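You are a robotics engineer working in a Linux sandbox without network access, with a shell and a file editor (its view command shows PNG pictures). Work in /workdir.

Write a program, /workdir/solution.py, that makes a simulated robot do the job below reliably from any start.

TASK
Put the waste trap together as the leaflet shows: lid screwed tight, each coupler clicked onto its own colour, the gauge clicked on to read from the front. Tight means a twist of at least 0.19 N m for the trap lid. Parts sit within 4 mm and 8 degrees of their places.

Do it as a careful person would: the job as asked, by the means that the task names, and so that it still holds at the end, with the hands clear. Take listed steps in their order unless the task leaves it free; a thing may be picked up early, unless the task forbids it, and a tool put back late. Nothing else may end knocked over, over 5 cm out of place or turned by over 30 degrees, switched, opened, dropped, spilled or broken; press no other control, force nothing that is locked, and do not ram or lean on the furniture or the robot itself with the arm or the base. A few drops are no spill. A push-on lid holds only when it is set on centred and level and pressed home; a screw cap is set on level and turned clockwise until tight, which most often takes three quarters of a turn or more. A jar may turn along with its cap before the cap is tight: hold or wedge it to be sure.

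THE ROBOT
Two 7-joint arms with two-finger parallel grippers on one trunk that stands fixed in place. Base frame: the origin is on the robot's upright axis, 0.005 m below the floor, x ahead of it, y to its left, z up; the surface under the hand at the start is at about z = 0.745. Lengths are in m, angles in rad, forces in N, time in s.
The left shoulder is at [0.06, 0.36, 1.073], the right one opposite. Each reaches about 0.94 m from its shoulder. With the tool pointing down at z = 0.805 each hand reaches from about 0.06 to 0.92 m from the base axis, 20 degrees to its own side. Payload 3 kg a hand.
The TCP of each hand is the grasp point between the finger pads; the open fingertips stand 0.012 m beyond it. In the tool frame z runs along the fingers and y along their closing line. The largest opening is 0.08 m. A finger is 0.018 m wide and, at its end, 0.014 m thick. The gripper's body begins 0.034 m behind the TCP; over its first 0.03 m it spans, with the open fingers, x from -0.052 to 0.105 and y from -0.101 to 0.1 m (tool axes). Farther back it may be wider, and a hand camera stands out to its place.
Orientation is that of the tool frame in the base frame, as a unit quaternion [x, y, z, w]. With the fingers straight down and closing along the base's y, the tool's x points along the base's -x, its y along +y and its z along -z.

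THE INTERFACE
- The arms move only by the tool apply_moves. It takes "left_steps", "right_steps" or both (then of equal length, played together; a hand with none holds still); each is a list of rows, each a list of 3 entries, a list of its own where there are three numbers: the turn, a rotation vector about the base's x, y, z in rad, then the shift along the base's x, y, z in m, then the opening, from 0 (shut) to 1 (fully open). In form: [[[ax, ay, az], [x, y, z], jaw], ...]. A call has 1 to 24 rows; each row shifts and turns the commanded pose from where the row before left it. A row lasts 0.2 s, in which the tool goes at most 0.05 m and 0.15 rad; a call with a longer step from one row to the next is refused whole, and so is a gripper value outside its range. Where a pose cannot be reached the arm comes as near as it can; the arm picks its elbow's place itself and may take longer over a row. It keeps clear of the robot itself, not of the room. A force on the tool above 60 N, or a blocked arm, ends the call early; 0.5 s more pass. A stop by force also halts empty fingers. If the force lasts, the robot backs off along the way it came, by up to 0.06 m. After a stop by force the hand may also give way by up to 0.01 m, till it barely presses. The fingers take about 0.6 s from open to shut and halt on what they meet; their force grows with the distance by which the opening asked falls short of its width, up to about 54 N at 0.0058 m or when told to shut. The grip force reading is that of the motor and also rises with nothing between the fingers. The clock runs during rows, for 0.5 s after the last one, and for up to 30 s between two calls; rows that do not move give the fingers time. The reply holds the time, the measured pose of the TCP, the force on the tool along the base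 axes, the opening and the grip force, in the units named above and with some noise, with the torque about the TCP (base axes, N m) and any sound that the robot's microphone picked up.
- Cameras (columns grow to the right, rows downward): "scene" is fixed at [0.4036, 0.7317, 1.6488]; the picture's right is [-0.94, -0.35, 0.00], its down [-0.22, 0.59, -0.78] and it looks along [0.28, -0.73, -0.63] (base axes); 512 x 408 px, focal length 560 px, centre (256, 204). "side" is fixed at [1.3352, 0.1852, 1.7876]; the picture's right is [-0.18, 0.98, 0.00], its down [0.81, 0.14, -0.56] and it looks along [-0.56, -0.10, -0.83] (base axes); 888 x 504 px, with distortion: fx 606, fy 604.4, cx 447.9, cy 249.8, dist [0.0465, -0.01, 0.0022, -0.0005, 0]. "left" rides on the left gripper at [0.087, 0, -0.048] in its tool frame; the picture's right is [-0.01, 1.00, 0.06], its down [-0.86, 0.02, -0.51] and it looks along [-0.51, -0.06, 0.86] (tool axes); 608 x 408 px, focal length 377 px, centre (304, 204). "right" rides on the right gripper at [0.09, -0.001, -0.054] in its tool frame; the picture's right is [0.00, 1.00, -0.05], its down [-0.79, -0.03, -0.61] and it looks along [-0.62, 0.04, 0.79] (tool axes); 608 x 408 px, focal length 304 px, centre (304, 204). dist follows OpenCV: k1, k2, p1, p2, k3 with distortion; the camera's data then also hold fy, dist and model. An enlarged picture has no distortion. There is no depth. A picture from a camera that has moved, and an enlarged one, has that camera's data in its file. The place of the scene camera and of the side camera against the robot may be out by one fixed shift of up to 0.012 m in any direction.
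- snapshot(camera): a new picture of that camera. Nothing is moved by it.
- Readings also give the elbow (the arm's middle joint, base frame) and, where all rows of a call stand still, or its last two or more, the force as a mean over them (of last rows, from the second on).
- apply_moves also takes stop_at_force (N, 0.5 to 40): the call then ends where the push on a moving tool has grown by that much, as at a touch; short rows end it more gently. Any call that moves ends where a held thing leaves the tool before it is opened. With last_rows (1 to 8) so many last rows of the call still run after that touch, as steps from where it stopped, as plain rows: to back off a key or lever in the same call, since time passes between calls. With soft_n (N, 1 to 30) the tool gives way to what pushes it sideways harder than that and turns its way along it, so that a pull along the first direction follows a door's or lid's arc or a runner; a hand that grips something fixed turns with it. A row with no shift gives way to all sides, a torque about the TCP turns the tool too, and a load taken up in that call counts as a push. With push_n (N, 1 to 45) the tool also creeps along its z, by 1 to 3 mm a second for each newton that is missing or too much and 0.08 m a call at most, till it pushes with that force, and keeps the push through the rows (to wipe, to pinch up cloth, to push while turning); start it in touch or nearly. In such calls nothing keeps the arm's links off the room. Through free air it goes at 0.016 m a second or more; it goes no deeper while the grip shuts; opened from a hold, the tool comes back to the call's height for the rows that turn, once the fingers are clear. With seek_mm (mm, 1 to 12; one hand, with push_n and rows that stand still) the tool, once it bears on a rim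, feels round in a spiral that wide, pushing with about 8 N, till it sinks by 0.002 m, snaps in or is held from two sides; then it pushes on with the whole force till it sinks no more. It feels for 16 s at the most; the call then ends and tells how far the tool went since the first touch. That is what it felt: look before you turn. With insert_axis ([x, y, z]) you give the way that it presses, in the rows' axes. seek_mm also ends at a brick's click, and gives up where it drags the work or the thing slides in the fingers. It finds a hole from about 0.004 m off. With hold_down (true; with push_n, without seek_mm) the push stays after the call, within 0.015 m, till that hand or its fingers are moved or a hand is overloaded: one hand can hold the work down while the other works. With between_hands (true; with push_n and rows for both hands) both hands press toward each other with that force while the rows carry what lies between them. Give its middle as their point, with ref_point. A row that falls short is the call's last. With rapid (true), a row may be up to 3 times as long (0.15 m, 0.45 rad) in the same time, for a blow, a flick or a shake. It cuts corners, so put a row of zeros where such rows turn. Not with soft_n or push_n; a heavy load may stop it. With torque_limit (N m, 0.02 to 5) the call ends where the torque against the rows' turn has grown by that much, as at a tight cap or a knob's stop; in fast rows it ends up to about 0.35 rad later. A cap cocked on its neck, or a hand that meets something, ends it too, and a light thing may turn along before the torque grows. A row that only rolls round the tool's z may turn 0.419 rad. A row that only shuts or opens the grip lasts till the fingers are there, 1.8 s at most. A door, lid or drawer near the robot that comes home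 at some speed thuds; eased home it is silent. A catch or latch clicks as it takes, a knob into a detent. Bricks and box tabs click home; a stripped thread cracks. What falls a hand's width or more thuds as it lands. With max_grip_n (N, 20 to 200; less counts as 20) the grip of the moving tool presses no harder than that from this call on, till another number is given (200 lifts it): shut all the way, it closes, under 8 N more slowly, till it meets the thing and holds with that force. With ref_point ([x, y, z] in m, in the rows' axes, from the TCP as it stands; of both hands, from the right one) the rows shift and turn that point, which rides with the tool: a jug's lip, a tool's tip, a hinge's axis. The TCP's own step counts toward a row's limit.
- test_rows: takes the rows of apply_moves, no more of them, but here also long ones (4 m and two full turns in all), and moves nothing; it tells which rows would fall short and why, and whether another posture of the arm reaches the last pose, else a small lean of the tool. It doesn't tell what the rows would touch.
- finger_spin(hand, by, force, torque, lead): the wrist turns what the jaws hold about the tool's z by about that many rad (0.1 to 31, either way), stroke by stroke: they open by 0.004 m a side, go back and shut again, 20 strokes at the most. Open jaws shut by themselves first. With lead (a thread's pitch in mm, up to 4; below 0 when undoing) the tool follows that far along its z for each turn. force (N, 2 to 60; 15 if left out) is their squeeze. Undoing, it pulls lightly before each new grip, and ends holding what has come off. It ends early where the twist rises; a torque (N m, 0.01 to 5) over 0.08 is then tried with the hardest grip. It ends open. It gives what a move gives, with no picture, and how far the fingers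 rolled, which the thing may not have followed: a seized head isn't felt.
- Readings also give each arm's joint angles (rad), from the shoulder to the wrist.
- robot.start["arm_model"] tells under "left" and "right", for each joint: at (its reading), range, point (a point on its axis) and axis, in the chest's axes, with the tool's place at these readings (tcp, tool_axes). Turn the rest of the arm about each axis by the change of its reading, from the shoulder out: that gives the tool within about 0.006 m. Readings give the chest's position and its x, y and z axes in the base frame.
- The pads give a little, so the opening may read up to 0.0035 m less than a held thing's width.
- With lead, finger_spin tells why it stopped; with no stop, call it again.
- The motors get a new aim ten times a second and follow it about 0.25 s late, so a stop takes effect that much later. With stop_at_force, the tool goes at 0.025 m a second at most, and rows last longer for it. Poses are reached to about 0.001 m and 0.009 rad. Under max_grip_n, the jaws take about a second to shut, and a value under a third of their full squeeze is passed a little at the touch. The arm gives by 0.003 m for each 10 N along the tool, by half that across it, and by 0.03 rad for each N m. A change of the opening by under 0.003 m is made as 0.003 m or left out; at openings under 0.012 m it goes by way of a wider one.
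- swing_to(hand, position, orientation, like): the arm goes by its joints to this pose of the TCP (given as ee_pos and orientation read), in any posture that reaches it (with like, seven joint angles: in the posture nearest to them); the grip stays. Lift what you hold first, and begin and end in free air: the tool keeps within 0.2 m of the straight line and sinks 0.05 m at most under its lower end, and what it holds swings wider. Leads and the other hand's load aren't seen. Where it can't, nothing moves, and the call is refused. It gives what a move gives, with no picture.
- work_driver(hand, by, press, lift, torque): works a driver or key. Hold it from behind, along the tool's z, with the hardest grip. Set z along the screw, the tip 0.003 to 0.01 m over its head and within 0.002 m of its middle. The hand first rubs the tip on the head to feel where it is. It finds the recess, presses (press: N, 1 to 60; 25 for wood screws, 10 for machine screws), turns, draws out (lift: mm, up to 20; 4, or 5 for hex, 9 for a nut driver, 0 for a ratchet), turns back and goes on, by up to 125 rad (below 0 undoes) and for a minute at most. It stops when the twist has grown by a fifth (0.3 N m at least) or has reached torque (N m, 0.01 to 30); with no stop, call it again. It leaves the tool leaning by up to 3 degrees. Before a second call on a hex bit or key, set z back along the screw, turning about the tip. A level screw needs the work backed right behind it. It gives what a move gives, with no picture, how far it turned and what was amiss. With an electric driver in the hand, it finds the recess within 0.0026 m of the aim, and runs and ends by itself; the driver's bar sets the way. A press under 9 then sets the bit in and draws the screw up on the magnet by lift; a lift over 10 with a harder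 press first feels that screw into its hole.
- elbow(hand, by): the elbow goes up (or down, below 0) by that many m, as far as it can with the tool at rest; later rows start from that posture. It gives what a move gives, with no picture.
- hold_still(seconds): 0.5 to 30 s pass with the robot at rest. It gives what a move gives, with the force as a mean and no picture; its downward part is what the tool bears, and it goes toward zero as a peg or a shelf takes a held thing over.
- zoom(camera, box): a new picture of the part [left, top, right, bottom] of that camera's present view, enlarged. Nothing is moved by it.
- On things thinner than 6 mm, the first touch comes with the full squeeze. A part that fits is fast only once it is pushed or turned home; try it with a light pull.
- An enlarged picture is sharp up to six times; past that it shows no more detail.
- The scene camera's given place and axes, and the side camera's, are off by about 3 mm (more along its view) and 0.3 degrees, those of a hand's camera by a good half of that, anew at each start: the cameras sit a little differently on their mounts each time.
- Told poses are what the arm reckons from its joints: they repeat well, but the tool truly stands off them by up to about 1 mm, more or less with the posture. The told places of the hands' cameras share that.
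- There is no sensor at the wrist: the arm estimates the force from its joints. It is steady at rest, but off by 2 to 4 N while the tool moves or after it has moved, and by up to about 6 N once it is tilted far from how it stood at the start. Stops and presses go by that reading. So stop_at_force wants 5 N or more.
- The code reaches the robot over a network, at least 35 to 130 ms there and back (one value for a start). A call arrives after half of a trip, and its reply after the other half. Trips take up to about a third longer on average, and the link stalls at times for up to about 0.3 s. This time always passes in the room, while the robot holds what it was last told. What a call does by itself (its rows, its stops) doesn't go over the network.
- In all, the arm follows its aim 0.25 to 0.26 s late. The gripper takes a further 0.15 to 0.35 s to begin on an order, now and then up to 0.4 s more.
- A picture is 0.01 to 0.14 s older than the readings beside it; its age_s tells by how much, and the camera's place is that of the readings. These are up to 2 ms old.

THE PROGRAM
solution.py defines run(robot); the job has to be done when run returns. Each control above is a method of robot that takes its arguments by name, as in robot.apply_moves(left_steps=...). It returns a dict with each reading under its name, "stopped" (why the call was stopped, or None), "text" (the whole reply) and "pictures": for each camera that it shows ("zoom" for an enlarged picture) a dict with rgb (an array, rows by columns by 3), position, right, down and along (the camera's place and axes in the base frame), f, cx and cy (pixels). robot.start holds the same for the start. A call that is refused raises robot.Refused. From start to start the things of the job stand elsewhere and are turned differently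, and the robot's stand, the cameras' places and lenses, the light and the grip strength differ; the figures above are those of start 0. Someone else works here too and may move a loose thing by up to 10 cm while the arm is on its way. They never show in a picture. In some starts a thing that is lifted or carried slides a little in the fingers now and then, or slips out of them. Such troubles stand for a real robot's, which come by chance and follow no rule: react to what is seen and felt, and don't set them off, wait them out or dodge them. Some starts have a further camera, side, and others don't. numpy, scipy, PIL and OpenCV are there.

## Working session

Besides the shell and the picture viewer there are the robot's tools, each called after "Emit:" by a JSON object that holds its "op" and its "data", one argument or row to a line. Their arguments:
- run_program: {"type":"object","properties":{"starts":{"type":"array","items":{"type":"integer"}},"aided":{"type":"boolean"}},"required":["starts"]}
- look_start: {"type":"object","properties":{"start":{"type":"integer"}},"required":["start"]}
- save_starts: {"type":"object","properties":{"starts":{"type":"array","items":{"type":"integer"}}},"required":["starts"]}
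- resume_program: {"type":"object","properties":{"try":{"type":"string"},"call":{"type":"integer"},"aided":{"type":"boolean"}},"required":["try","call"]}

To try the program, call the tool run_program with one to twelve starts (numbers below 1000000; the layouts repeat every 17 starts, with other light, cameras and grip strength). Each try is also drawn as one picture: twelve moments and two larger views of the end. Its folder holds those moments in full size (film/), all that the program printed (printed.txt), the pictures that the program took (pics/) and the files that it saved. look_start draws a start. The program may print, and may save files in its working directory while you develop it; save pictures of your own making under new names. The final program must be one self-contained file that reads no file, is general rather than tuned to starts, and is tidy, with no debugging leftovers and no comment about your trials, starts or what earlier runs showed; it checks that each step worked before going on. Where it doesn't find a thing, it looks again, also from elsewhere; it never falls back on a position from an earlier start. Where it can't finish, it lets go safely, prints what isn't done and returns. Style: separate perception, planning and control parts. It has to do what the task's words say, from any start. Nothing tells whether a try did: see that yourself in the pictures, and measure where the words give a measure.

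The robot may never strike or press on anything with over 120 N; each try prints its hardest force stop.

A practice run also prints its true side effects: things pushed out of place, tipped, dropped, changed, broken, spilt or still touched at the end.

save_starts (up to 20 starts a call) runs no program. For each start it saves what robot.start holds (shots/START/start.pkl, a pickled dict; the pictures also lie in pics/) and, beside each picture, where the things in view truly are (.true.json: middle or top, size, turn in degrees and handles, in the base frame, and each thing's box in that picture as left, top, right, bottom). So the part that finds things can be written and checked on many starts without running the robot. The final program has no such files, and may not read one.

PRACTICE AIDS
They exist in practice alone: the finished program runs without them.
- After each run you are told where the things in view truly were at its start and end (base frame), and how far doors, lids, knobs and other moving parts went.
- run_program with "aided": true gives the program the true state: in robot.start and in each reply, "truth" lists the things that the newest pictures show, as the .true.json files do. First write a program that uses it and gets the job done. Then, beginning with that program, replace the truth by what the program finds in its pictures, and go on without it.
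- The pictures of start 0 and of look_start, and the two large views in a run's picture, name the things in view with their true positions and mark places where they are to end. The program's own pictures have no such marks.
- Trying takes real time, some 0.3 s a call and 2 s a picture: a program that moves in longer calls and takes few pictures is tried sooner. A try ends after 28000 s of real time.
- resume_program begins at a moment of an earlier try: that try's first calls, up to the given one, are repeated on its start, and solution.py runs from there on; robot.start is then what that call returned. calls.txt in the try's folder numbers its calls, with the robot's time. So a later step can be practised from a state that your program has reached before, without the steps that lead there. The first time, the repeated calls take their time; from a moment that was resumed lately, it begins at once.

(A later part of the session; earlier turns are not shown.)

```bash
cd /workdir; cat dev/p5_planning.py; cat dev/p2b_dims.py
```

```text
# ======================================================================================
# Planning: which arm takes a part, how the hand stands, and by which way it goes
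# ======================================================================================

SIDES = ("left", "right")
SHOULDERS = {"left": np.array([0.06, 0.36, 1.073]), "right": np.array([0.06, -0.36, 1.073])}
UPPER_ARM, FOREARM, WRIST_OFFSET, TOOL_LENGTH = 0.327, 0.392, 0.088, 0.207
STRETCH, LEAST_BEND = 0.713, -0.25
ROLL_MIDDLE, ROLL_PLAY = {"left": -0.785, "right": 0.785}, 2.7
HAND = [Block(22, 102, -60, -34), Block(32, 102, -125, -60), Block(12, 18, -88, -45, x=-40),
        Block(24, 22, -100, -38, x=90), Block(30, 20, -125, -75, x=60),
        Block(52, 72, -220, -120, y=-18)]
SPINS = np.linspace(0, 2 * np.pi, 36, False)
TILTS = np.linspace(-3.1, 3.1, 63)
GRIPS = np.array([[pose_of(tool_rotation(spin, tilt), np.zeros(3)) for spin in SPINS]
                  for tilt in TILTS])
TRAY_FLOOR, TRAY_RIM = 4 * MM, 13 * MM
TOPPLED = 0.11  # the lean from which on a part has to be stood up first


def corner(first, second, opposite):
    """The angle of a triangle between two of its sides."""
    cosine = (first ** 2 + second ** 2 - opposite ** 2) / (2 * first * second)
    return np.arccos(np.clip(cosine, -1, 1))


class Posture:
    """How an arm stands, elbow up, with its tool at a pose; spare is the reach that is left."""

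    def __init__(self, side, pose):
        along, camera = pose[:3, 2], pose[:3, 0]
        flange = pose[:3, 3] - TOOL_LENGTH * along - SHOULDERS[side]
        inward = -unit(flange - (flange @ along) * along)
        self.side, self.wrist = side, flange + WRIST_OFFSET * inward
        self.span = np.linalg.norm(self.wrist)
        self.bend = np.arccos(along @ unit(self.wrist)) - corner(FOREARM, self.span, UPPER_ARM)
        off_middle = wrap(np.arctan2(inward @ pose[:3, 1], inward @ camera) - ROLL_MIDDLE[side])
        self.roll = ROLL_MIDDLE[side] + off_middle
        possible = abs(off_middle) < ROLL_PLAY and self.bend > LEAST_BEND
        self.spare = STRETCH - self.span if possible else -np.inf

    @property
    def joints(self):
        mirror = -1 if self.side == "left" else 1
        shoulder = np.arccos(self.wrist[2] / self.span) - corner(UPPER_ARM, self.span, FOREARM)
        elbow = np.pi - corner(UPPER_ARM, FOREARM, self.span)
        return np.array([mirror * heading(self.wrist), shoulder - 0.255, 0, elbow + 0.467, 0,
                         self.bend - 0.212, -mirror * self.roll])


def bearing(side, point):
    return heading(point - SHOULDERS[side])


def reach(side, point):
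    return np.linalg.norm(point - SHOULDERS[side])


def nearest_side(point):
    return min(SIDES, key=lambda side: reach(side, point))


def wound_yaw(side, pose):
    """The tool's yaw, counted so that the way between two yaws avoids the wrist's stop."""
    about = bearing(side, pose[:3, 3]) + Posture(side, pose).roll
    return about + wrap(heading(pose[:3, 1]) - np.pi / 2 - about)


def within_reach(side, pose):
    """The pose, drawn toward the shoulder as far as the arm needs."""
    for _ in range(3):
        spare = Posture(side, pose).spare
        if -np.inf < spare < 0:
            pose = shifted(pose, (spare - MM) * unit((pose[:3, 3] - SHOULDERS[side]) * [1, 1, 0]))
    return pose


class Hand:
    """The room that a hand takes at one opening."""

    def __init__(self, width):
        blocks = HAND + finger_blocks(width)
        self.shape = Shape(blocks)
        self.bounds = np.array([block.bounds for block in blocks], np.float32)
        self.corners = np.array([list(itertools.product(*bounds.T)) for bounds in self.bounds])

    def gaps(self, pose, points):
        """How near the points come to the hand's body, and to its fingers."""
        points = apply(inverse(pose), points).T.astype(np.float32)
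        beyond = points - np.clip(points, self.bounds[:, 0, :, None], self.bounds[:, 1, :, None])
        gaps = np.sqrt((beyond ** 2).sum(1).min(1, initial=1.0))
        return gaps[:len(HAND)].min(), gaps[len(HAND):].min()

    def lowest(self, pose):
        """The height of the lowest point of the hand's body, and of its fingers."""
        heights = apply(pose, self.corners)[..., 2].min(1)
        return heights[:len(HAND)].min(), heights[len(HAND):].min()


class Room:
    """What the hand has to keep clear of."""

    def __init__(self, bodies, table, failed_poses):
        self.points = np.vstack([np.empty((0, 3))] + [body.cloud for body in bodies])
        self.table, self.failed_poses = table, failed_poses
        self.tree = cKDTree(self.points[:, :2])

    def warning(self, pose):
        """How much a tool pose is like those that could not be taken."""
        return sum((pose[:3, 1] @ other[:3, 1]) ** 8 * (1 + (pose[:3, 0] @ other[:3, 0] > 0.98))
                   for other in self.failed_poses if np.linalg.norm((pose - other)[:3, 3]) < 0.02)

    def around(self, point):
        return self.points[self.tree.query_ball_point(point[:2], 0.17)]

    @cached_property
    def skyline(self):
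        """For each centimetre of the table, the height of what stands there or close by."""
        heights = np.full((200, 200), self.table + TRAY_RIM)
        np.maximum.at(heights, self.cells(self.points), self.points[:, 2])
        return cv2.dilate(heights, np.ones((5, 5)))

    @staticmethod
    def cells(points):
        return tuple(np.clip(100 * points[:, :2] + [0, 100], 0, 199).astype(int).T)

    def headroom(self, points):
        """How far the points could sink before one of them meets the skyline."""
        return (points[:, 2] - self.skyline[self.cells(points)]).min()


def route(side, start, goal, bulk, room, margin):
    """Waypoints up, over everything and to above the goal, for these points in the tool frame."""
    swing = wound_yaw(side, goal) - wound_yaw(side, start)
    rest = rotvec_of(turn(-UP * swing) @ goal[:3, :3] @ start[:3, :3].T)
    shift = goal[:3, 3] - start[:3, 3]
    count = 1 + int(max(np.linalg.norm([swing, *rest]) / 0.13, np.linalg.norm(shift) / 0.035))
    path = []
    for share in np.linspace(0, 1, count + 1):
        rotation = turn(UP * swing * share) @ turn(rest * share) @ start[:3, :3]
        path.append(within_reach(side, pose_of(rotation, start[:3, 3] + shift * share)))
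    level = max(pose[2, 3] - room.headroom(apply(pose, bulk)) for pose in path) + margin
    return [shifted(pose, UP * max(0.0, level - pose[2, 3])) for pose in path]


def viewing_pose(camera, rotation, point, distance, aside=0.0):
    """The tool pose from which its camera has the point at this distance and this far aside."""
    return pose_of(rotation, point - rotation @ apply(camera, [aside, 0, distance]))


def poses_around(side, camera, point, room, count):
    """Tool poses for views of a point from sides that differ as much as the arm allows."""
    bulk, poses = Hand(0.08).shape.cloud, []
    attitudes = itertools.product(np.linspace(-1.6, 1.6, 9), (-0.35, 0, 0.3))
    for index, (roll, tilt) in enumerate(attitudes):
        rotation = tool_rotation(bearing(side, point) + roll, tilt)
        pose = viewing_pose(camera, rotation, point, 0.2, 0.06 * (-1) ** index)
        pose = shifted(pose, UP * max(0.0, 0.02 - room.headroom(apply(pose, bulk))))
        if Posture(side, pose).spare > 0:
            poses.append(pose)
    chosen = poses[:1]
    while 0 < len(chosen) < min(count, len(poses)):
        novelty = [min(np.linalg.norm(pose - other) for other in chosen) for pose in poses]
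        chosen.append(poses[np.argmax(novelty)])
    return sorted(chosen, key=lambda pose: wound_yaw(side, pose))


def opening_for(part, scale):
    return min(0.08, (part.girth * scale + 20) * MM)


def grasps_on(part, body):
    """The tool poses that grip a body, by tilt and by spin, with the fingertips off the ground."""
    from_top = part.tips * body.scale + 11 * np.cos(TILTS) + 9 * np.abs(np.sin(TILTS))
    grips = GRIPS.copy()
    grips[..., 2, 3] = np.where(np.abs(TILTS) < 1.8, from_top, 18)[:, None] * MM
    poses = body.pose @ grips
    fingers = Hand(opening_for(part, body.scale)).corners[len(HAND):].reshape(-1, 3)
    lowest = (poses[..., 2, :3] @ fingers.T).min(-1) + poses[..., 2, 3]
    lift = np.maximum(0, body.cloud[:, 2].min() + 2 * MM - lowest)
    poses[..., :3, 3] += lift[..., None] * (UP - poses[..., :3, 1] * poses[..., 2:3, 1])
    return poses


def pose_costs(side, poses, part, body, room, slant=0.15):
    """How awkward each tool pose is for holding a body.

    The cost is infinite where the pose cannot be taken, or where its closing line slants too much.
    """
    hand, others, own = Hand(opening_for(part, body.scale)), room.around(body.middle), body.cloud
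    costs = np.full(poses.shape[:-2], np.inf)
    off_axis = np.linalg.norm(body.local(poses[..., :3, 3])[..., :2], axis=-1)
    usable = (np.abs(poses[..., 2, 1]) < slant) & (poses[..., 2, 2] < -0.55) & (off_axis < 12 * MM)
    for index in zip(*np.nonzero(usable)):
        pose = poses[index]
        posture = Posture(side, pose)
        if posture.spare < 0:
            continue
        (body_gap, finger_gap), body_low = hand.gaps(pose, others), hand.lowest(pose)[0]
        gap = min(body_gap, 3.5 * finger_gap, 2 * hand.gaps(pose, own)[0],
                  0.6 * (body_low - room.table - TRAY_FLOOR))
        if gap > 2 * MM:
            cramped = 2 * max(0.0, 1 - gap / 0.015) ** 2
            strained = 0.3 * max(0.0, 1 - posture.spare / 0.015) + 0.01 * abs(posture.roll)
            tilted = 2 * (1 + pose[2, 2]) + 0.3 * max(0.0, -pose[2, 0]) + 3 * abs(pose[2, 1])
            costs[index] = cramped + strained + tilted + room.warning(pose)
    return costs


def grip_costs(side, part, body, room, slant=0.15):
    """The cost of each grip on a body, by tilt and by spin."""
    squareness = np.maximum(0, 1 - np.abs(np.sin(TILTS[:, None])) / 0.29) ** 2
    costs = pose_costs(side, grasps_on(part, body), part, body, room, slant)
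    return costs + part.catches * squareness


@dataclass
class Transfer:
    """One arm takes a part with a grip and brings it to its seat or to a stopover."""
    cost: float = np.inf
    side: str = ""
    grip: tuple = ()
    stopover: np.ndarray = None

    def grasp(self, part, body):
        return grasps_on(part, body)[self.grip]


def cheapest(transfers):
    return min(transfers, key=lambda transfer: transfer.cost, default=Transfer())


def join(side, taking, putting, keyed, stopover=None):
    """The best grip for both ends of a way; unless keyed, the part may end spun about its axis."""
    costs = taking + (putting if keyed else putting.min(1, keepdims=True))
    tilt, spin = np.unravel_index(costs.argmin(), costs.shape)
    if stopover is not None and not keyed:
        stopover = spun(stopover, SPINS[putting[tilt].argmin()] - SPINS[spin])
    return Transfer(costs.min(), side, (tilt, spin), stopover)


def plan_direct(part, body, seat, room):
    """The best way to the seat with one grip."""
    return cheapest(join(side, grip_costs(side, part, body, room),
                         grip_costs(side, part, body.at(seat), room), part.keyed) for side in SIDES)


def plan_relay(part, body, seat, room, spots):
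    """The first leg of the best way that leads over one of the spots, for a new grip there."""
    taking = {side: grip_costs(side, part, body, room) for side in SIDES}
    putting = {side: grip_costs(side, part, body.at(seat), room) for side in SIDES}
    transfers = []
    for spot, risk in spots:
        there = {side: grip_costs(side, part, body.at(standing(spot)), room) for side in SIDES}
        for index, yaw in enumerate(SPINS):
            turned = {side: np.roll(there[side], -index, axis=1) for side in SIDES}
            first = cheapest(join(side, taking[side], turned[side], True) for side in SIDES)
            second = cheapest(join(side, turned[side], putting[side], part.keyed) for side in SIDES)
            cost = first.cost + risk + second.cost
            transfers.append(replace(first, cost=cost, stopover=standing(spot, yaw)))
    return cheapest(transfers)


def plan_righting(part, body, room, spots):
    """The first leg of the best way to stand a toppled part up, laying it down anew if need be."""
    def releases(spot, lean, yaw, onward):
        """The ways to let go so that the part tips into this attitude."""
        poses = [(body.resting(spot, lean + tip, yaw).pose, onward + 4 * tip)
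                 for tip in (0, 0.14, 0.26, 0.36)]
        return [(side, pose, cost + grip_costs(side, part, body.at(pose), room, 0.01))
                for pose, cost in poses for side in SIDES if np.isfinite(cost)]

    def leg(start, ends, slant=0.55):
        taking = {side: grip_costs(side, part, start, room, slant) for side in SIDES}
        return cheapest(join(side, taking[side], putting, False, pose)
                        for side, pose, putting in ends)

    places = list(itertools.product(spots, SPINS[::3]))
    upright = [end for (spot, risk), yaw in places for end in releases(spot, 0.12, yaw, risk)]
    best = leg(body, upright)
    if best.cost < 5:
        return best
    lying = []
    for (spot, risk), yaw in places:
        onward = leg(body.resting(spot, np.pi / 2, yaw), upright, 0.01).cost
        lying += releases(spot, np.pi / 2, yaw, onward + 1 + 2 * risk)
    return cheapest([best, leg(body, lying)])


def plan_put(side, tool, part, load, seat, room):
    """The seat, spun as suits the hand best where the part allows; load is in the tool frame."""
    seats = [spun(seat, spin) for spin in (SPINS[:1] if part.keyed else SPINS)]
    goals = np.array(seats) @ inverse(load.pose)
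    swings = np.abs([wound_yaw(side, goal) - wound_yaw(side, tool) for goal in goals])
    costs = pose_costs(side, goals, part, load.at(seat), room) + 0.025 * swings ** 2
    return seats[costs.argmin()] if np.isfinite(costs.min()) else None


def plan_stroke(part, lid, room):
    """The arm and grip that can turn the lid farthest clockwise, and by how much."""
    best, longest, step = Transfer(), 0.0, SPINS[1]
    for side in SIDES:
        costs = grip_costs(side, part, lid, room)
        for tilt, spin in zip(*np.nonzero(np.isfinite(costs))):
            ahead = np.append(costs[tilt, spin - np.arange(25)], np.inf)
            length = (np.isinf(ahead).argmax() - 1) * step
            cost = 4 * ahead[np.isfinite(ahead)].mean() + 2 / (length + 0.01)
            if length > 0 and cost < best.cost:
                best, longest = Transfer(cost, side, (tilt, spin)), length
    return best, longest


def farthest_reach(spot):
    return max(reach(side, spot) for side in SIDES)


def is_among(spot, points, margin):
    """Whether the spot lies between the points, or no farther out than the margin."""
    if len(points) < 3:
        return False
    hull = cv2.convexHull(np.array(points, np.float32)[:, :2].copy())
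    return cv2.pointPolygonTest(hull, tuple(spot[:2]), True) > -margin


def stopover_places(tray_places, level):
    """Places in the trays and on the open table between them; those nearest both arms first.

    tray_places are where the parts lay in their trays.
    """
    in_trays, in_the_open = [], []
    for spot in sorted((np.array([x, y, level]) for x, y in work_grid(0.015)), key=farthest_reach):
        near = [place for place in tray_places if np.linalg.norm((place - spot)[:2]) < 0.17]
        if is_among(spot, near, 0.03):
            in_trays.append(spot)
        elif is_among(spot, tray_places, 0.04):
            in_the_open.append(spot)
    return in_trays, in_the_open
POCKET_X, POCKET_FLOOR, HOLDER_TOP = -29.9, 11.8, 26.0
POST_X, POST_TOP = 52.0, 60.0
LID_TOP, PORT_X = 27.0, 16.0
JAR_RADIUS, DIAL_TOP = 27.6, 31.0


def stem(x, z):
    return [Drum(3.9, z - 1, z + 6.5, "s", x=x), Drum(2.8, z, z + 9.0, "t", x=x)]


def post(x):
    return [Drum(11.8, HOLDER_TOP, POST_TOP - 0.7, x=x),
            Drum(11.2, HOLDER_TOP, POST_TOP, "t", x=x, top_colour="pale"), *stem(x, POST_TOP)]


GLASS = [Drum(JAR_RADIUS, 14.0, 80.0, "s", opaque=False),
         Drum(25.2, 80.0, 100.0, "t", opaque=False),
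         Drum(23.1, 80.0, 100.0, "t", opaque=False)]
SHAPES = {
    "holder": Shape([
        Block(84.4, 54.4, 1.0, HOLDER_TOP - 1.5, top_colour="pale"),
        Block(28.85, 28.85, 20.0, HOLDER_TOP, "t", x=POCKET_X, opaque=False),
        *post(POST_X)], spacing=4.0, headings=24),
    "jar": Shape([Block(27.5, 27.5, 0.5, 13.7, top_colour="teal", side_colour="teal"), *GLASS],
                 spacing=4.0, headings=7),
    "jar in pocket": Shape([Block(27.5, 27.5, 0.5, 13.7, "t"), *GLASS], spacing=4.0, headings=7),
    "ball": Sphere(15.8, "orange"),
    "ball behind glass": Sphere(15.8, "warm"),
    "basket": Shape([
        Drum(21.4, 0.7, 40.0, "bs"),
        Drum(24.95, 40.0, 50.0),
        Drum(18.85, 45.0, 50.0, "t", top_colour="dark")]),
    "filter": Shape([
        Drum(16.6, 0.7, 3.0, "b"),
        Drum(16.5, 3.0, 42.0, "s"),
        Drum(16.7, 42.0, 43.7, "bt"),
        Drum(15.6, 43.0, 45.0, "t", top_colour="yellow")], spacing=2.5),
    "filter top": Shape([Drum(15.6, 43.0, 45.0, "t", top_colour="yellow")], spacing=1.5),
    "lid": Shape([
        Drum(29.4, 0.0, LID_TOP - 1.1, side_colour="teal"),
        Drum(26.8, 0.0, 20.0, "b"),
        Drum(28.4, 20.0, LID_TOP, "t", top_colour="teal"),
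        Drum(10.5, 20.0, LID_TOP + 0.15, "t", x=-PORT_X, top_colour="red"),
        Drum(10.5, 20.0, LID_TOP + 0.15, "t", x=PORT_X, top_colour="pale"),
        *stem(-PORT_X, LID_TOP), *stem(PORT_X, LID_TOP)], headings=12),
    **{f"{name} coupler": Shape([
        Drum(7.95, 0.4, 17.6, side_colour=colour),
        Drum(7.2, 17.0, 18.7, "t", top_colour=colour),
        Drum(3.5, 18.7, 28.0, ""),
        Drum(2.8, 28.0, 31.0, "t", top_colour=colour)], spacing=1.5)
       for name, colour in (("red", "red"), ("white", "pale"))},
    "gauge": Shape([
        Drum(10.7, 0.5, 14.0, "bs"),
        Drum(21.45, 15.2, 29.2, side_colour="dark"),
        Drum(19.15, 28.0, DIAL_TOP, "t", top_colour="pale")], spacing=2.5),
}


@dataclass
class Part:
    """One step of the leaflet. Lengths are nominal, in mm."""
    name: str
    base: str               # what it goes onto
    seat: tuple             # x and z of its foot there
    entry: float            # how far it slides in or on
    girth: float            # its width where it is gripped
    tips: float             # how far above its foot the fingertips end
    squeeze: float = 200.0  # the grip's limit, in N
    short: float = 0.0      # the last stretch to its seat, where it falls, is screwed or clicks
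    play: float = 5.5       # how far beside its seat it may seem to stand
    over: str = ""          # a part beside its base that it has to pass over
    keyed: bool = False     # whether it has to face as its base does
    fastening: str = ""     # "screw" or "click"
    catches: float = 0.3    # how readily pads that stand square to its wall catch on it
    rolls: float = 0.8      # how readily it rolls away where no tray holds it
    crown: tuple = ()       # girth and tips for pressing on it from above
    looks: str = ""         # the shape that it shows when in place, if not its own


LEAFLET = [
    Part("jar", "holder", (POCKET_X, POCKET_FLOOR), entry=14.2, girth=55, tips=70, keyed=True,
         rolls=0.1, looks="jar in pocket"),
    Part("ball", "jar", (0, 14.0), entry=86, girth=31.6, tips=6.5, squeeze=25, short=84, play=13,
         catches=0, looks="ball behind glass"),
    Part("basket", "jar", (0, 60.0), entry=40, girth=50, tips=37.5, squeeze=35, short=8),
    Part("filter", "basket", (0, 4.0), entry=46, girth=33.3, tips=32, squeeze=25, short=18.5,
         looks="filter top"),
    Part("lid", "jar", (0, 88.2), entry=21.8, girth=58.8, tips=6, short=5.4, catches=3,
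         over="basket", fastening="screw"),
    Part("red coupler", "lid", (-PORT_X, LID_TOP), entry=9, girth=16, tips=4.5, short=1,
         fastening="click", crown=(7, 20)),
    Part("white coupler", "lid", (PORT_X, LID_TOP), entry=9, girth=16, tips=4.5, short=1,
         fastening="click", crown=(7, 20)),
    Part("gauge", "holder", (POST_X, POST_TOP), entry=9, girth=43, tips=15, short=1, keyed=True,
         fastening="click", crown=(0, 33)),
]
RESTING_LEANS = np.radians([0, 20, 54, 72, 88, 106, 163, 180])
```

View /workdir/runs/048_start345/film.png

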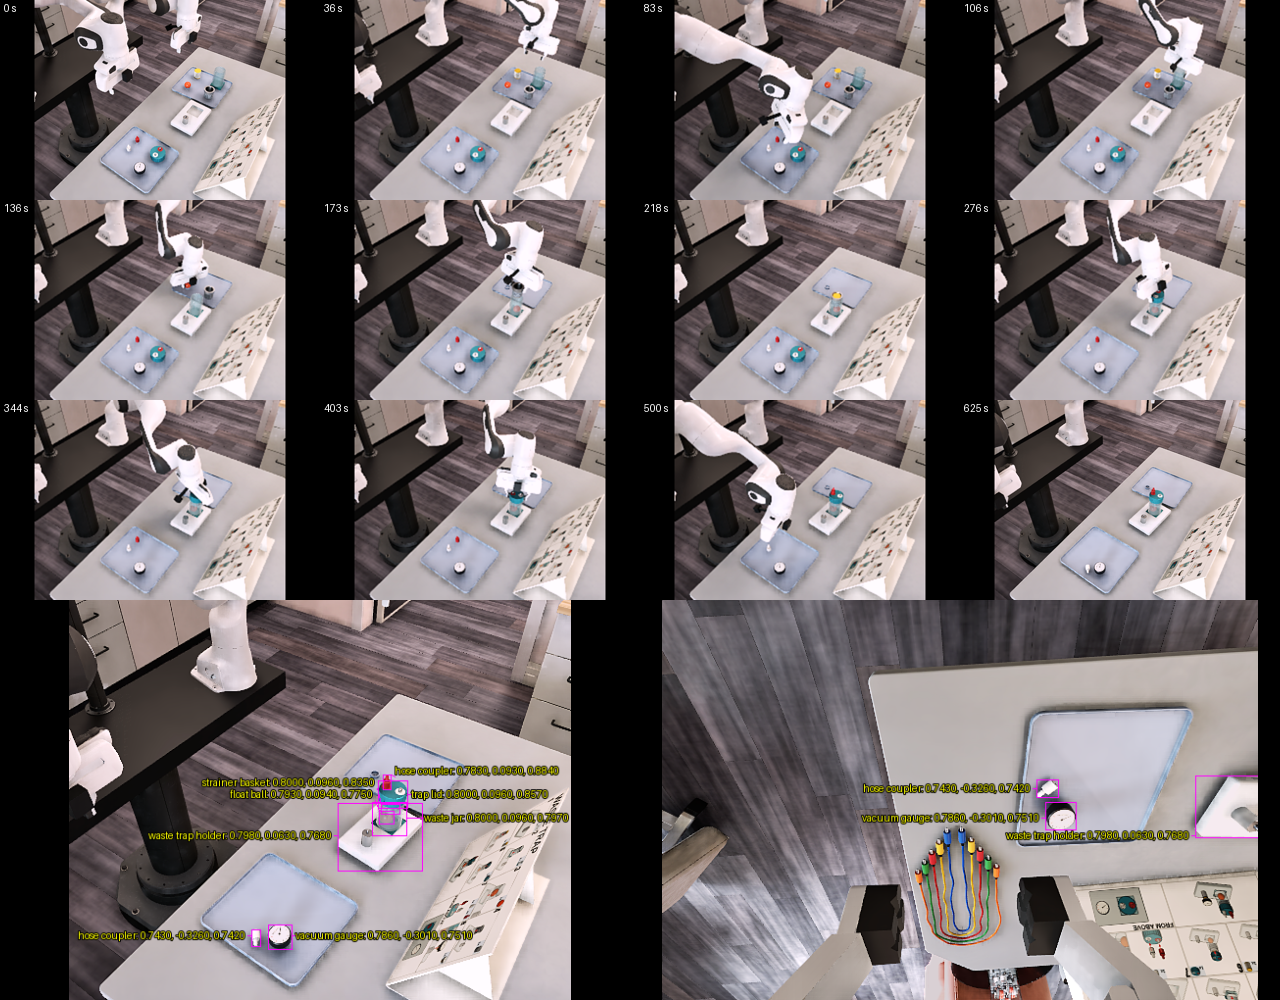

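```bash
cd /workdir; wc -l runs/048_start345/calls.txt; tail -50 runs/048_start345/calls.txt | cut -c1-200; ls runs/048_start345/pics | tail -50; cat tmp/t5.py
```

```text
352 runs/048_start345/calls.txt
303 515.6 s apply_moves
304 515.7 s zoom
305 519.6 s apply_moves
306 519.7 s zoom
307 522.3 s apply_moves
308 522.3 s zoom
309 525.1 s apply_moves
310 525.2 s zoom
311 526.9 s apply_moves
312 530.1 s swing_to
313 531.5 s swing_to
314 531.5 s snapshot
315 533.0 s swing_to
316 533.1 s snapshot
317 537.3 s swing_to
318 539.9 s swing_to
319 539.9 s zoom
320 542.5 s apply_moves
321 542.6 s zoom
322 545.1 s apply_moves
323 545.2 s zoom
324 549.2 s apply_moves
325 549.2 s zoom
326 584.6 s apply_moves
327 586.5 s apply_moves
328 586.6 s zoom
329 589.2 s apply_moves
330 589.2 s zoom
331 591.8 s apply_moves
332 591.9 s zoom
333 595.8 s apply_moves
334 595.9 s zoom
335 599.8 s swing_to
336 602.7 s swing_to
337 602.8 s zoom
338 606.5 s apply_moves
339 606.6 s zoom
340 609.2 s apply_moves
341 609.2 s zoom
342 612.0 s apply_moves
343 612.0 s zoom
344 615.8 s swing_to
345 617.9 s swing_to
346 617.9 s snapshot
347 619.7 s swing_to
348 619.8 s snapshot
349 622.4 s swing_to
350 622.5 s snapshot
351 625.0 s swing_to
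352 625.1 s snapshot
334_zoom.json
334_zoom.png
338_left.json
338_left.png
340_left.json
340_left.png
342_zoom.json
342_zoom.png
344_zoom.json
344_zoom.png
346_zoom.json
346_zoom.png
348_zoom.json
348_zoom.png
353_right.json
353_right.png
355_right.json
355_right.png
358_zoom.json
358_zoom.png
360_zoom.json
360_zoom.png
362_zoom.json
362_zoom.png
364_zoom.json
364_zoom.png
368_zoom.json
368_zoom.png
370_zoom.json
370_zoom.png
372_zoom.json
372_zoom.png
374_zoom.json
374_zoom.png
377_zoom.json
377_zoom.png
379_zoom.json
379_zoom.png
381_zoom.json
381_zoom.png
383_zoom.json
383_zoom.png
387_left.json
387_left.png
389_left.json
389_left.png
391_right.json
391_right.png
393_right.json
393_right.png
import sys; sys.path.insert(0,'tmp')
from t3 import *
import whole
class S(Scene):
    def __init__(s,B,ts):
        s.bodies=B; s.mounted=[]; s.table=B['holder'].pose[2,3]; s.scale=B['holder'].scale; s.failed_poses=[]; s.tray_places=[b.middle for b in s.others('holder')]
        trays=[t for t in ts if 'tray' in t['name']]
        def bare(spot,r,v):
            if any(np.linalg.norm((b.cloud-spot)[:,:2],axis=1).min()<r+0.005 for b in s.bodies.values()): return False
            if np.linalg.norm((s.ball-spot)[:2])<r+0.013: return False
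            for tr in trays:
                a=np.radians(tr['yaw']); d=np.abs(np.array([[np.cos(a),np.sin(a)],[-np.sin(a),np.cos(a)]])@(spot[:2]-tr['centre'][:2]))-np.array(tr['size'][:2])/2+0.004
                if abs(d.max())<r+0.004: return False
            return True
        s.ball=B['ball'].middle; whole.is_bare=bare
    def overviews(s,*a): return []
if __name__=='__main__':
  for k in map(int,sys.argv[1:]):
    try: B=layout(k); assert len(B)==9
    except Exception: print(k,'incomplete'); continue
    s=S(B,truth(k)); out='L%d:'%(k%17); t0=time.time()
    for p in LEAFLET:
        seat=s.seat(p,p.short); room=s.room(p.name); t=plan_direct(p,B[p.name],seat,room)
        if t.cost>1.2:
            sp=s.free_spots(p.name); out+=' | %s d%.1f'%(p.name[:3],t.cost)
            for risk in (0,1):
                r=plan_relay(p,B[p.name],seat,room,[(q,0) for q,x in sp if (x>0)==risk]); out+=' %s%d c%.1f'%('TO'[risk],sum((x>0)==risk for q,x in sp),r.cost)+(str((r.stopover[:2,3]*1000).round()) if r.stopover is not None and np.isfinite(r.cost) else '')
        B[p.name]=B[p.name].at(s.seat(p)@standing([0,0,0],0.31*k*(p.name=='lid')))
    print(out,'t%.0f'%(time.time()-t0),flush=True)
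```

```bash
cd /workdir; sed -n 255,304p runs/048_start345/calls.txt | cut -c1-200; ls runs/048_start345/pics | grep png | tail -45 | tr '\n' ' '; cat tools/mont.py; cat tmp/t3.py; cat tools/build.sh
```

```text
255 444.5 s apply_moves
256 449.1 s apply_moves
257 449.1 s zoom
258 450.8 s apply_moves
259 450.9 s zoom
260 454.4 s apply_moves
261 454.4 s zoom
262 456.0 s apply_moves
263 456.1 s zoom
264 459.7 s apply_moves
265 459.8 s zoom
266 462.0 s apply_moves
267 462.0 s zoom
268 464.5 s apply_moves
269 464.5 s zoom
270 465.7 s zoom
271 467.0 s apply_moves
272 468.9 s apply_moves
273 470.2 s apply_moves
274 471.4 s apply_moves
275 472.5 s apply_moves
276 473.7 s apply_moves
277 474.9 s apply_moves
278 476.2 s apply_moves
279 476.2 s zoom
280 477.9 s apply_moves
281 478.0 s zoom
282 479.5 s apply_moves
283 484.6 s swing_to
284 484.6 s snapshot
285 486.4 s swing_to
286 486.5 s snapshot
287 489.1 s swing_to
288 489.2 s snapshot
289 491.7 s swing_to
290 491.8 s snapshot
291 497.7 s apply_moves
292 499.9 s swing_to
293 500.9 s apply_moves
294 501.0 s zoom
295 502.9 s apply_moves
296 502.9 s zoom
297 504.2 s apply_moves
298 506.5 s swing_to
299 508.8 s swing_to
300 508.9 s snapshot
301 511.3 s apply_moves
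302 511.3 s snapshot
303 515.6 s apply_moves
304 515.7 s zoom
269_zoom.png 271_zoom.png 284_zoom.png 286_zoom.png 288_zoom.png 293_zoom.png 295_zoom.png 297_zoom.png 299_zoom.png 301_zoom.png 303_zoom.png 305_zoom.png 306_zoom.png 316_zoom.png 318_zoom.png 321_left.png 323_left.png 325_right.png 327_right.png 332_zoom.png 334_zoom.png 338_left.png 340_left.png 342_zoom.png 344_zoom.png 346_zoom.png 348_zoom.png 353_right.png 355_right.png 358_zoom.png 360_zoom.png 362_zoom.png 364_zoom.png 368_zoom.png 370_zoom.png 372_zoom.png 374_zoom.png 377_zoom.png 379_zoom.png 381_zoom.png 383_zoom.png 387_left.png 389_left.png 391_right.png 393_right.png import sys, numpy as np
from PIL import Image, ImageDraw
def mont(files,out,cols=3,scale=1.0,labels=None):
    ims=[Image.open(f).convert('RGB') if isinstance(f,str) else Image.fromarray(f) for f in files]
    ims=[i.resize((int(i.width*scale),int(i.height*scale)),Image.LANCZOS) for i in ims]
    w=max(i.width for i in ims);h=max(i.height for i in ims)
    rows=(len(ims)+cols-1)//cols
    M=Image.new('RGB',(w*cols,h*rows))
    d=ImageDraw.Draw(M)
    for k,i in enumerate(ims):
        M.paste(i,((k%cols)*w,(k//cols)*h))
        t=labels[k] if labels else (files[k][-34:] if isinstance(files[k],str) else str(k))
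        d.text(((k%cols)*w+2,(k//cols)*h+2),t,fill=(255,0,255))
    M.save(out)
if __name__=='__main__':
    mont(sys.argv[4:],sys.argv[1],int(sys.argv[2]),float(sys.argv[3]))
import sys; sys.path.insert(0,'tools')
from lib import *
from tab import truth
def layout(s):
    T={}; C=[]
    ts=truth(s)
    for f in glob.glob(f'runs/01[48]_start{s}/data.pkl'): ts+=[t for t in pickle.load(open(f,'rb'))[1].values()]
    for t in ts:
        if t['name']=='hose coupler': C.append(t)
        else: T[t['name']]=t
    C.sort(key=lambda t:t['centre'][1]); T['white'],T['red']=C[0],C[-1]
    sc=T['waste trap holder']['size'][0]/0.170
    return {NAMES[n]:Body(SHAPES[NAMES[n]],standing([*t['centre'][:2],t['foot_top_z'][0]],np.radians(t['yaw'])),sc) for n,t in T.items() if n in NAMES}
if __name__=='__main__':
  for s in map(int,sys.argv[1:]):
    B=layout(s); table=B['holder'].pose[2,3]; B0=list(B.values()); out='%d:'%s; t0=time.time()
    for p in LEAFLET:
        base=B[p.base]; seat=pose_of(base.pose[:3,:3],base.world(np.array([p.seat[0],0,p.seat[1]])*MM))
        room=Room([b for n,b in B.items() if n!=p.name],table,[]); rel=shifted(seat,UP*p.short*MM*base.scale)
        t=plan_direct(p,B[p.name],rel,room); out+=' | %s %s %.1f c%.1f'%(p.name[:3],t.side[:1],(TILTS[t.grip[0]] if t.grip else 9),t.cost)
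        if t.cost>1.2:
            sp=[]
            for q in spots_between([b.middle for b in B0],table+0.004):
                if room.tree.query(q[:2])[0]>0.06 and all(np.linalg.norm(q-o)>0.06 for o in sp): sp.append(q)
            r=plan_relay(p,B[p.name],rel,room,sp[:6]); out+=' RELAY %s %.1f c%.1f'%(r.side[:1],(TILTS[r.grip[0]] if r.grip else 9),r.cost)+(str(r.stopover[:2,3]) if r.stopover is not None else '')
        B[p.name]=B[p.name].at(seat@standing([0,0,0],0.31*(p.name=='lid')))
        if p.name=='lid':
            k,l=plan_stroke(p,B['lid'],room); out+=' stroke %s %.1f %.1f'%(k.side[:1],(TILTS[k.grip[0]] if k.grip else 9),l)
    print(out,'t%.0f'%(time.time()-t0),flush=True)
#!/bin/bash
cd /workdir; python3 - <<'P'
import glob
open('solution.py','w').write('\n\n\n'.join(open(f).read().strip('\n') for f in sorted(glob.glob('dev/p[0-9]*.py')))+'\n')
P
[ "$1" = final ] || cat dev/debug.py >> solution.py; python3 -c "import ast;ast.parse(open('solution.py').read())"; wc -l solution.py
```

```bash
cd /workdir; cat dev/p6_control.py; cat dev/debug.py
```

```text
# ======================================================================================
# Control: moves, grips and pictures of one arm
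# ======================================================================================

COMPLIANCE = 0.55 * MM  # how far the aim has to sink for each N
TOUCH_FORCE = 7.0
PAUSE = np.zeros((2, 3))


class Link:
    """The calls to the robot, its newest readings, and whether a push fit was heard going home."""

    def __init__(self, robot):
        self.robot, self.readings, self.clicked = robot, robot.start, False

    def call(self, control, **arguments):
        try:
            reply = getattr(self.robot, control)(**arguments)
        except self.robot.Refused as refusal:
            raise Trouble(f"{control} was refused: {refusal}") from refusal
        if "left_ee_pos" in reply:
            self.readings = reply
        for line in reply["text"].splitlines():
            for sound in re.findall("snap|click|pop", line) if line.startswith("heard") else ():
                self.clicked = sound != "pop"
        return reply


class Arm:
    """One arm with its gripper and camera. Its load is the held body, in the tool frame."""

    def __init__(self, link, side):
        self.link, self.side, self.mount = link, side, Mount()
        self.camera = inverse(self.pose) @ View(link.readings["pictures"][side], self.mount).told
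        self.aim = self.pose[:3, 3]
        self.jaw, self.tare, self.bumps = 1.0, 0.0, 0
        self.load, self.load_width, self.watch, self.slipped = None, 0.0, None, False

    def reading(self, name):
        return self.link.readings[f"{self.side}_{name}"]

    @property
    def pose(self):
        return pose_of(Rotation.from_quat(self.reading("orientation")).as_matrix(),
                       self.reading("ee_pos"))

    @property
    def width(self):
        return self.reading("width")

    @property
    def push(self):
        return self.reading("contact_force")[2] - self.tare

    @property
    def twist(self):
        return self.reading("moment")[2]

    @property
    def held(self):
        return self.load.at(self.pose @ self.load.pose)

    @held.setter
    def held(self, body):
        self.load = body.at(inverse(self.pose) @ body.pose)

    @property
    def bulk(self):
        return np.vstack([Hand(self.width).shape.cloud] + ([self.load.cloud] if self.load else []))

    def play(self, steps, **options):
        """Plays (turn, shift) steps, and tells why they were cut short, if they were."""
        for first in range(0, len(steps), 24):
            rows = [[list(map(float, rotvec)), list(map(float, shift)), self.jaw]
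                    for rotvec, shift in steps[first:first + 24]]
            reply = self.link.call("apply_moves", **{f"{self.side}_steps": rows}, **options)
            self.aim = self.aim + np.sum([row[1] for row in rows], axis=0)
            if reply["stopped"] or "out of reach" in reply["text"]:
                strain = self.push * COMPLIANCE if self.push > TOUCH_FORCE else 0.0
                self.aim = self.pose[:3, 3] - UP * strain
            self.mind_load(reply)
            if reply["stopped"]:
                return reply["stopped"]
        return None

    def mind_load(self, reply):
        """Raises trouble once, when the load has left the fingers."""
        if self.load and not self.slipped:
            self.slipped = "left the tool" in reply["text"] or self.width < self.load_width - 8 * MM
            if self.slipped:
                raise Trouble("it slipped out of the fingers")

    def follow(self, poses, pace=0.04, turn_pace=0.14, **options):
        """Goes through the poses in steps no longer than the paces; tells why it was stopped."""
        steps = []
        for last, pose in zip([self.pose] + poses, poses):
            rotvec, shift = rotvec_of(pose[:3, :3] @ last[:3, :3].T), pose[:3, 3] - last[:3, 3]
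            count = 1 + int(max(np.linalg.norm(rotvec) / turn_pace, np.linalg.norm(shift) / pace,
                                -shift[2] / 0.02))
            steps += [(rotvec / count, shift / count)] * count
        return self.play(steps + [PAUSE], **options)

    def move(self, poses, **options):
        """A move through free air."""
        stopped = self.follow(poses, **options)
        self.bumps += bool(stopped)
        if stopped and self.bumps > 1:
            raise Hopeless(f"the {self.side} arm keeps meeting something")
        if stopped or np.linalg.norm(self.pose[:3, 3] - poses[-1][:3, 3]) > 0.01:
            raise Trouble(stopped or "the arm fell short")
        self.aim = self.pose[:3, 3]

    def swing(self, goal):
        """Goes to the goal by the joints, and ends with the elbow up."""
        reply = self.link.call("swing_to", hand=self.side, position=goal[:3, 3].tolist(),
                               orientation=Rotation.from_matrix(goal[:3, :3]).as_quat().tolist(),
                               like=Posture(self.side, goal).joints.tolist())
        self.aim = self.pose[:3, 3]
        self.mind_load(reply)
        if reply["stopped"]:
            raise Trouble(reply["stopped"])

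    def travel(self, goal, room):
        """Goes over everything to the goal; by the joints if a straight way may twist the arm."""
        goal = within_reach(self.side, goal)
        path = route(self.side, self.pose, goal, self.bulk, room, 0.015)
        joints = np.array([Posture(self.side, pose).joints for pose in path])
        if joints[:, 1].min() < 0.15 or abs(self.reading("joint angles")[0] - joints[0, 0]) > 0.9:
            path = route(self.side, self.pose, goal, self.bulk, room, 0.06)
            if path[0][2, 3] > self.pose[2, 3] + MM:
                self.move(path[:1])
            self.swing(path[-1])
            path = []
        if path or self.pose[2, 3] > goal[2, 3] + 2 * MM:
            self.move(path + [goal])

    def hover(self, goal, room):
        """Travels to the goal, or to as far above it as it takes to stay over everything."""
        goal = within_reach(self.side, goal)
        lift = max(0.0, 0.015 - room.headroom(apply(goal, self.bulk)))
        self.travel(shifted(goal, UP * lift), room)

    def rise(self, height):
        self.move([shifted(self.pose, UP * height)], pace=0.02)

    def lower(self, goal):
        """Goes down slowly and stops at a touch; tells how far above the goal that was."""
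        self.tare, self.aim = self.tare + self.push, self.pose[:3, 3]
        self.follow([goal], pace=3 * MM, stop_at_force=TOUCH_FORCE)
        return self.pose[2, 3] - goal[2, 3]

    def reach_for(self, grasp):
        """Lowers the open fingers to a grasp, or to just above a tray's rim in their way."""
        gap = self.lower(grasp)
        if gap > 6 * MM:
            raise Trouble("the fingers met something")
        if gap > 2 * MM or self.push > 0.7 * TOUCH_FORCE:
            self.rise(1.5 * MM)

    def press(self, force):
        """Bears down, aiming toward the shoulder by as much as the arm bends away from it."""
        way = -UP - 0.23 * unit((self.pose[:3, 3] - SHOULDERS[self.side]) * [1, 1, 0])
        depth = np.clip((force - self.push) * COMPLIANCE, -9 * MM, 9 * MM)
        self.follow([shifted(self.pose, depth * way)], pace=3 * MM)

    def seek(self):
        """Feels round for the opening that the load rests beside."""
        self.play([PAUSE] * 2, push_n=10, seek_mm=3, insert_axis=[0.0, 0.0, -1.0])
        self.aim = self.pose[:3, 3] - UP * max(0.0, self.push) * COMPLIANCE

    def feel_down(self, goal, slack):
        """Lowers the load, feeling its way past each rim; tells whether it got near the goal."""
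        gap = self.lower(goal)
        for _ in range(2):
            if gap > slack:
                self.seek()
                self.relax()
                gap = self.lower(shifted(self.pose, UP * (goal[2, 3] - self.pose[2, 3])))
        self.relax()
        return gap <= slack

    def rock(self, angle):
        """Bears down and rocks from one finger to the other, which peels off a caught pad."""
        self.press(15)
        self.follow([turned_about(self.pose, each * self.pose[:3, 0], self.pose[:3, 3])
                     for each in (angle, -angle, 0)], turn_pace=0.08)
        self.relax()

    def relax(self):
        """Takes back the part of the aim that only strains the arm."""
        strain = self.pose[:3, 3] - self.aim
        if np.linalg.norm(strain) > 1.5 * MM:
            self.follow([shifted(self.pose, strain)], pace=0.01)

    def spread(self, width):
        self.jaw, self.load = min(1.0, float(width) / 0.08), None
        self.play([PAUSE])

    def release(self):
        """Eases off, and opens the fingers just wide enough."""
        if self.jaw == 0:
            self.relax()
            self.spread(self.width + 0.014)

    def close(self, squeeze):
        self.jaw = 0.0
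        self.play([PAUSE] * 2, max_grip_n=squeeze)

    def carry(self, body):
        """Takes note that the fingers, which centre and square what they grip, hold this body."""
        in_hand = inverse(self.pose) @ body.pose
        squaring = np.cross([0, in_hand[1, 2], 0], in_hand[:3, 2])
        in_hand = turned_about(in_hand, squaring, np.zeros(3))
        self.load = body.at(shifted(in_hand, [0, -in_hand[1, 3], 0]))
        self.load_width, self.slipped = self.width, False
        self.watch = GripWatch(self.held, self.pose, self.zoom(self.held))
        self.held = self.watch.body

    def look_at_load(self):
        """Finds out whether the load has slid in the fingers, and by how much."""
        self.held = self.watch.follow(self.held, self.pose, self.zoom(self.held))

    def view_of(self, picture, blockers):
        fingers = Body(Shape(finger_blocks(self.width)), self.pose)
        return View(picture, self.mount, [fingers, *blockers])

    def snapshot(self, blockers=()):
        reply = self.link.call("snapshot", camera=self.side)
        return self.view_of(reply["pictures"][self.side], blockers)

    def zoom(self, body, blockers=()):
        """An enlarged picture of where the body should be."""
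        lens = View(self.link.robot.start["pictures"][self.side], self.mount)
        lens.told = self.pose @ self.camera
        pixels = np.clip(lens.project(body.cloud), 0, lens.size)
        span = np.ptp(pixels, axis=0) + 0.03 / lens.pixel_size(body.middle)
        half = lens.size / 2 * np.clip((span / lens.size).max(), 0.2, 1.0)
        middle = np.clip((pixels.min(0) + pixels.max(0)) / 2, half, lens.size - half)
        box = np.round([*(middle - half), *(middle + half)]).astype(int).tolist()
        reply = self.link.call("zoom", camera=self.side, box=box)
        return self.view_of(reply["pictures"]["zoom"], blockers)




# ---------------- debug wrapper ----------------
import pickle, time, traceback, functools
np.set_printoptions(precision=1, suppress=True, linewidth=200)
_N={'holder':'waste trap holder','jar':'waste jar','ball':'float ball','basket':'strainer basket','filter':'pleated filter','lid':'trap lid','red coupler':'hose coupler','white coupler':'hose coupler','gauge':'vacuum gauge'}
class _D: calls=0; truth=[]; f=None; t=0; views=[]; pics=0; fits=[]; t0=0
def _log(*a):
    if _D.f is None: _D.f=open('log.txt','w')
    print('%d %.0fs'%(_D.calls,_D.t),*a,file=_D.f,flush=True)
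def _nm(b): return next((n for n,s in SHAPES.items() if s is b.shape),'?')
def _err(b):
    n=_nm(b); n={'jar in pocket':'jar','ball behind glass':'ball','filter top':'filter'}.get(n,n)
    c=b.world(UP*SHAPES[n].height/2); ts=[t for t in _D.truth if t['name']==_N[n]]
    if not ts: return 'at %s y%.0f'%(c*1000,np.degrees(yaw_of(b.pose)))
    t=min(ts,key=lambda t:np.linalg.norm(c-t['centre']))
    return 'err %s'%((c-t['centre'])*1000)+(' dy%.1f'%np.degrees(wrap(yaw_of(b.pose)-np.radians(t['yaw']))) if n in('holder','jar','lid','gauge') else '')+(' lean %.1f/%s'%(np.degrees(lean_of(b.pose)),t['tilt']) if t['tilt'] or lean_of(b.pose)>0.01 else '')
def _draw(view,b,tag):
    g=view.rgb.copy(); s=Sighting(b,view)
    if len(s.points):
        for u,o in zip(view.project(s.points),s.edge_agreement(s.points,0.7*MM)>0.25): cv2.circle(g,tuple(np.round(u*16).astype(int).tolist()),22,(0,255,0) if o else (255,0,255),-1,cv2.LINE_AA,4)
    cv2.imwrite('v%04d_%s.jpg'%(_D.calls,tag.replace(' ','')),g[...,::-1])
def _hook(owner,name):
    def deco(g):
        old=owner[name] if isinstance(owner,dict) else getattr(owner,name)
        def new(*a,**k): return g(old,*a,**k)
        owner.__setitem__(name,new) if isinstance(owner,dict) else setattr(owner,name,new)
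    return deco
@_hook(Link,'call')
def _(old,s,c,**k):
    r=old(s,c,**k); _D.calls+=1; _D.t=r.get('time_s',_D.t)
    if r.get('pictures'): _D.truth=r.get('truth') or []; _D.pics+=1
    x=[l[:150] for l in r['text'].split('\n') if not l.startswith(('left_','right_','chest','time_s','left joints','right joints','stops so','taken')) and 'as much as was asked' not in l]
    if x and c in('apply_moves','swing_to'): _log('   !',x)
    return r
@_hook(globals(),'fit')
def _(old,b,v,*a,**k):
    f=old(b,v,*a,**k); _D.fits.append((f,v,b)); _D.fits=_D.fits[-4:]; return f
def _dump(tag):
    f,v,b=_D.fits[-1]
    pickle.dump(dict(body=(_nm(b),b.pose,b.scale),truth=_D.truth,views=[(w.rgb,w.pose,w.focal,w.centre,[(_nm(o),o.pose,o.scale,o.shape.solids[0].y if _nm(o)=='?' else 0) for o in w.blockers]) for w in v]),open('d%04d_%s.pkl'%(_D.calls,tag.replace(' ','')),'wb'))
@_hook(globals(),'find')
def _(old,a,v,*r,**k):
    f=old(a,v,*r,**k); _log('  find',_nm(f.body),'q%.2f'%f.quality,f.body.middle*1000,'lean %.0f'%np.degrees(lean_of(f.body.pose))); return f
@_hook(Scene,'search')
def _(old,s,name,v):
    if name in s.bodies:
        _D.fits.append((None,v,s.bodies[name])); _dump('search%d'%len(v)); pickle.dump(({n:(b.pose,b.scale) for n,b in s.bodies.items()},s.table),open('s%04d.pkl'%_D.calls,'wb'))
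    return old(s,name,v)
@_hook(globals(),'calibrate')
def _(old,b,v,m):
    f=old(b,v,m); _log('  calib',_nm(b),len(v),'q%.2f s%.3f'%(f.quality,f.body.scale),m.error[:3,3]*1000,rotvec_of(m.error[:3,:3])*1000,_err(f.body)); return f
@_hook(Scene,'look')
def _(old,s,arm,name,views,*a,**k):
    n=len(views)
    try: return old(s,arm,name,views,*a,**k)
    finally:
        if len(views)>n:
            f=_D.fits[-1][0]; j=judge(f.body,views[-1:]); _draw(views[-1],f.body,name)
            if min(f.quality,j.quality)<0.55: _dump(name)
            _log('  look',name,len(views),'e%.2f c%.2f last%.2f sh%.2f'%(f.edges,f.colour,j.quality,Sighting(f.body,views[-1]).share),_err(f.body))
        else: _log('  look',name,'hidden')
@_hook(globals(),'settled')
def _(old,g,v):
    f=old(g,v); _D.fits.append((f,v,g))
    for i,w in enumerate(v): _draw(w,f.body,'insp%d'%i)
    _dump('insp'); _log('  INSPECT',_nm(g),f.presence>SURE,'%.2f'%f.quality,_err(f.body)); return f
@_hook(ScrewStep,'clear_fingers')
def _(old,s,arm):
    old(s,arm); f=_D.fits[-1][0]; _log('  peel q%.2f gap %.1f'%(f.presence,1000*(arm.width/2-abs(apply(inverse(arm.pose),f.body.middle)[1])-f.body.shape.radius*f.body.scale)),'lean %.2f'%np.arccos(-arm.pose[2,2]))
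@_hook(Arm,'look_at_load')
def _(old,arm):
    b=arm.held; s=arm.watch
    try: return old(arm)
    finally:
        f,v,b0=_D.fits[-1]; _draw(v[0],replace(arm.held,shape=s.imprint),'load'); _D.fits.append((f,v,b)); q=(judge(b0,v).edges,f.edges)
        if min(q)<0.6: _dump('load')
        _log('  load q%.2f/%.2f'%q,_nm(b),len(s.imprint.points),'moved',(arm.held.middle-b.middle)*1000,_err(arm.held))
def _state(a): return 'F%s tw%.2f w%.1f z%.1f strain%s q1 %.1f'%(np.array(a.reading('contact_force')),a.twist,a.width*1000,a.pose[2,3]*1000,(a.pose[:3,3]-a.aim)*1000,a.reading('joint angles')[0]-Posture(a.side,a.pose).joints[0])
for _n in ('lower','press','seek','close','rock'):
    @_hook(Arm,_n)
    def _(old,s,*a,_n=_n,**k):
        r=old(s,*a,**k); _log('  ',_n,(s.pose[:3,3]-a[0][:3,3])*1000 if _n=='lower' else '',_state(s)); return r
@_hook(ScrewStep,'turn_lid')
def _(old,s,arm,ang,**k):
    y=wound_yaw(arm.side,arm.pose); r=old(s,arm,ang,**k); _log('   twist %.2f'%(y-wound_yaw(arm.side,arm.pose)),_state(arm)); return r
@_hook(Step,'plan')
def _(old,s):
    p=s.part; t=old(s); _log('PLAN',p.name,t.side,'tilt %.1f cost %.1f'%(TILTS[t.grip[0]],t.cost),'' if t.stopover is None else 'via %s lean %.0f'%(t.stopover[:2,3]*1000,np.degrees(lean_of(t.stopover)))); return t
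@_hook(Step,'check')
def _(old,s):
    p=s.part
    try: return old(s)
    finally:
        o=inverse(s.scene.seat(p))@s.scene.bodies[p.name].pose; _log('CHECK',p.name,o[:3,3]*1000,'yaw %.1f'%np.degrees(yaw_of(o)))
@_hook(Trouble,'__init__')
def _(old,s,*a): old(s,*a); _log('TROUBLE',*a)
@_hook(globals(),'run')
def _(old,robot):
    t=time.time(); c=time.process_time()
    try: old(robot)
    except Exception: _log(traceback.format_exc()); print('CRASH',traceback.format_exc()[-400:])
    _log('END pics',_D.pics,'real %.0f cpu %.0f'%(time.time()-t,time.process_time()-c))
```

```bash
cd /workdir/runs/048_start345/pics; python3 /workdir/tools/mont.py /workdir/tmp/m.png 3 0.7 325_right.png 327_right.png 332_zoom.png 334_zoom.png 353_right.png 355_right.png 358_zoom.png 368_zoom.png 377_zoom.png 379_zoom.png 381_zoom.png 383_zoom.png
```

```text
(no output)
```

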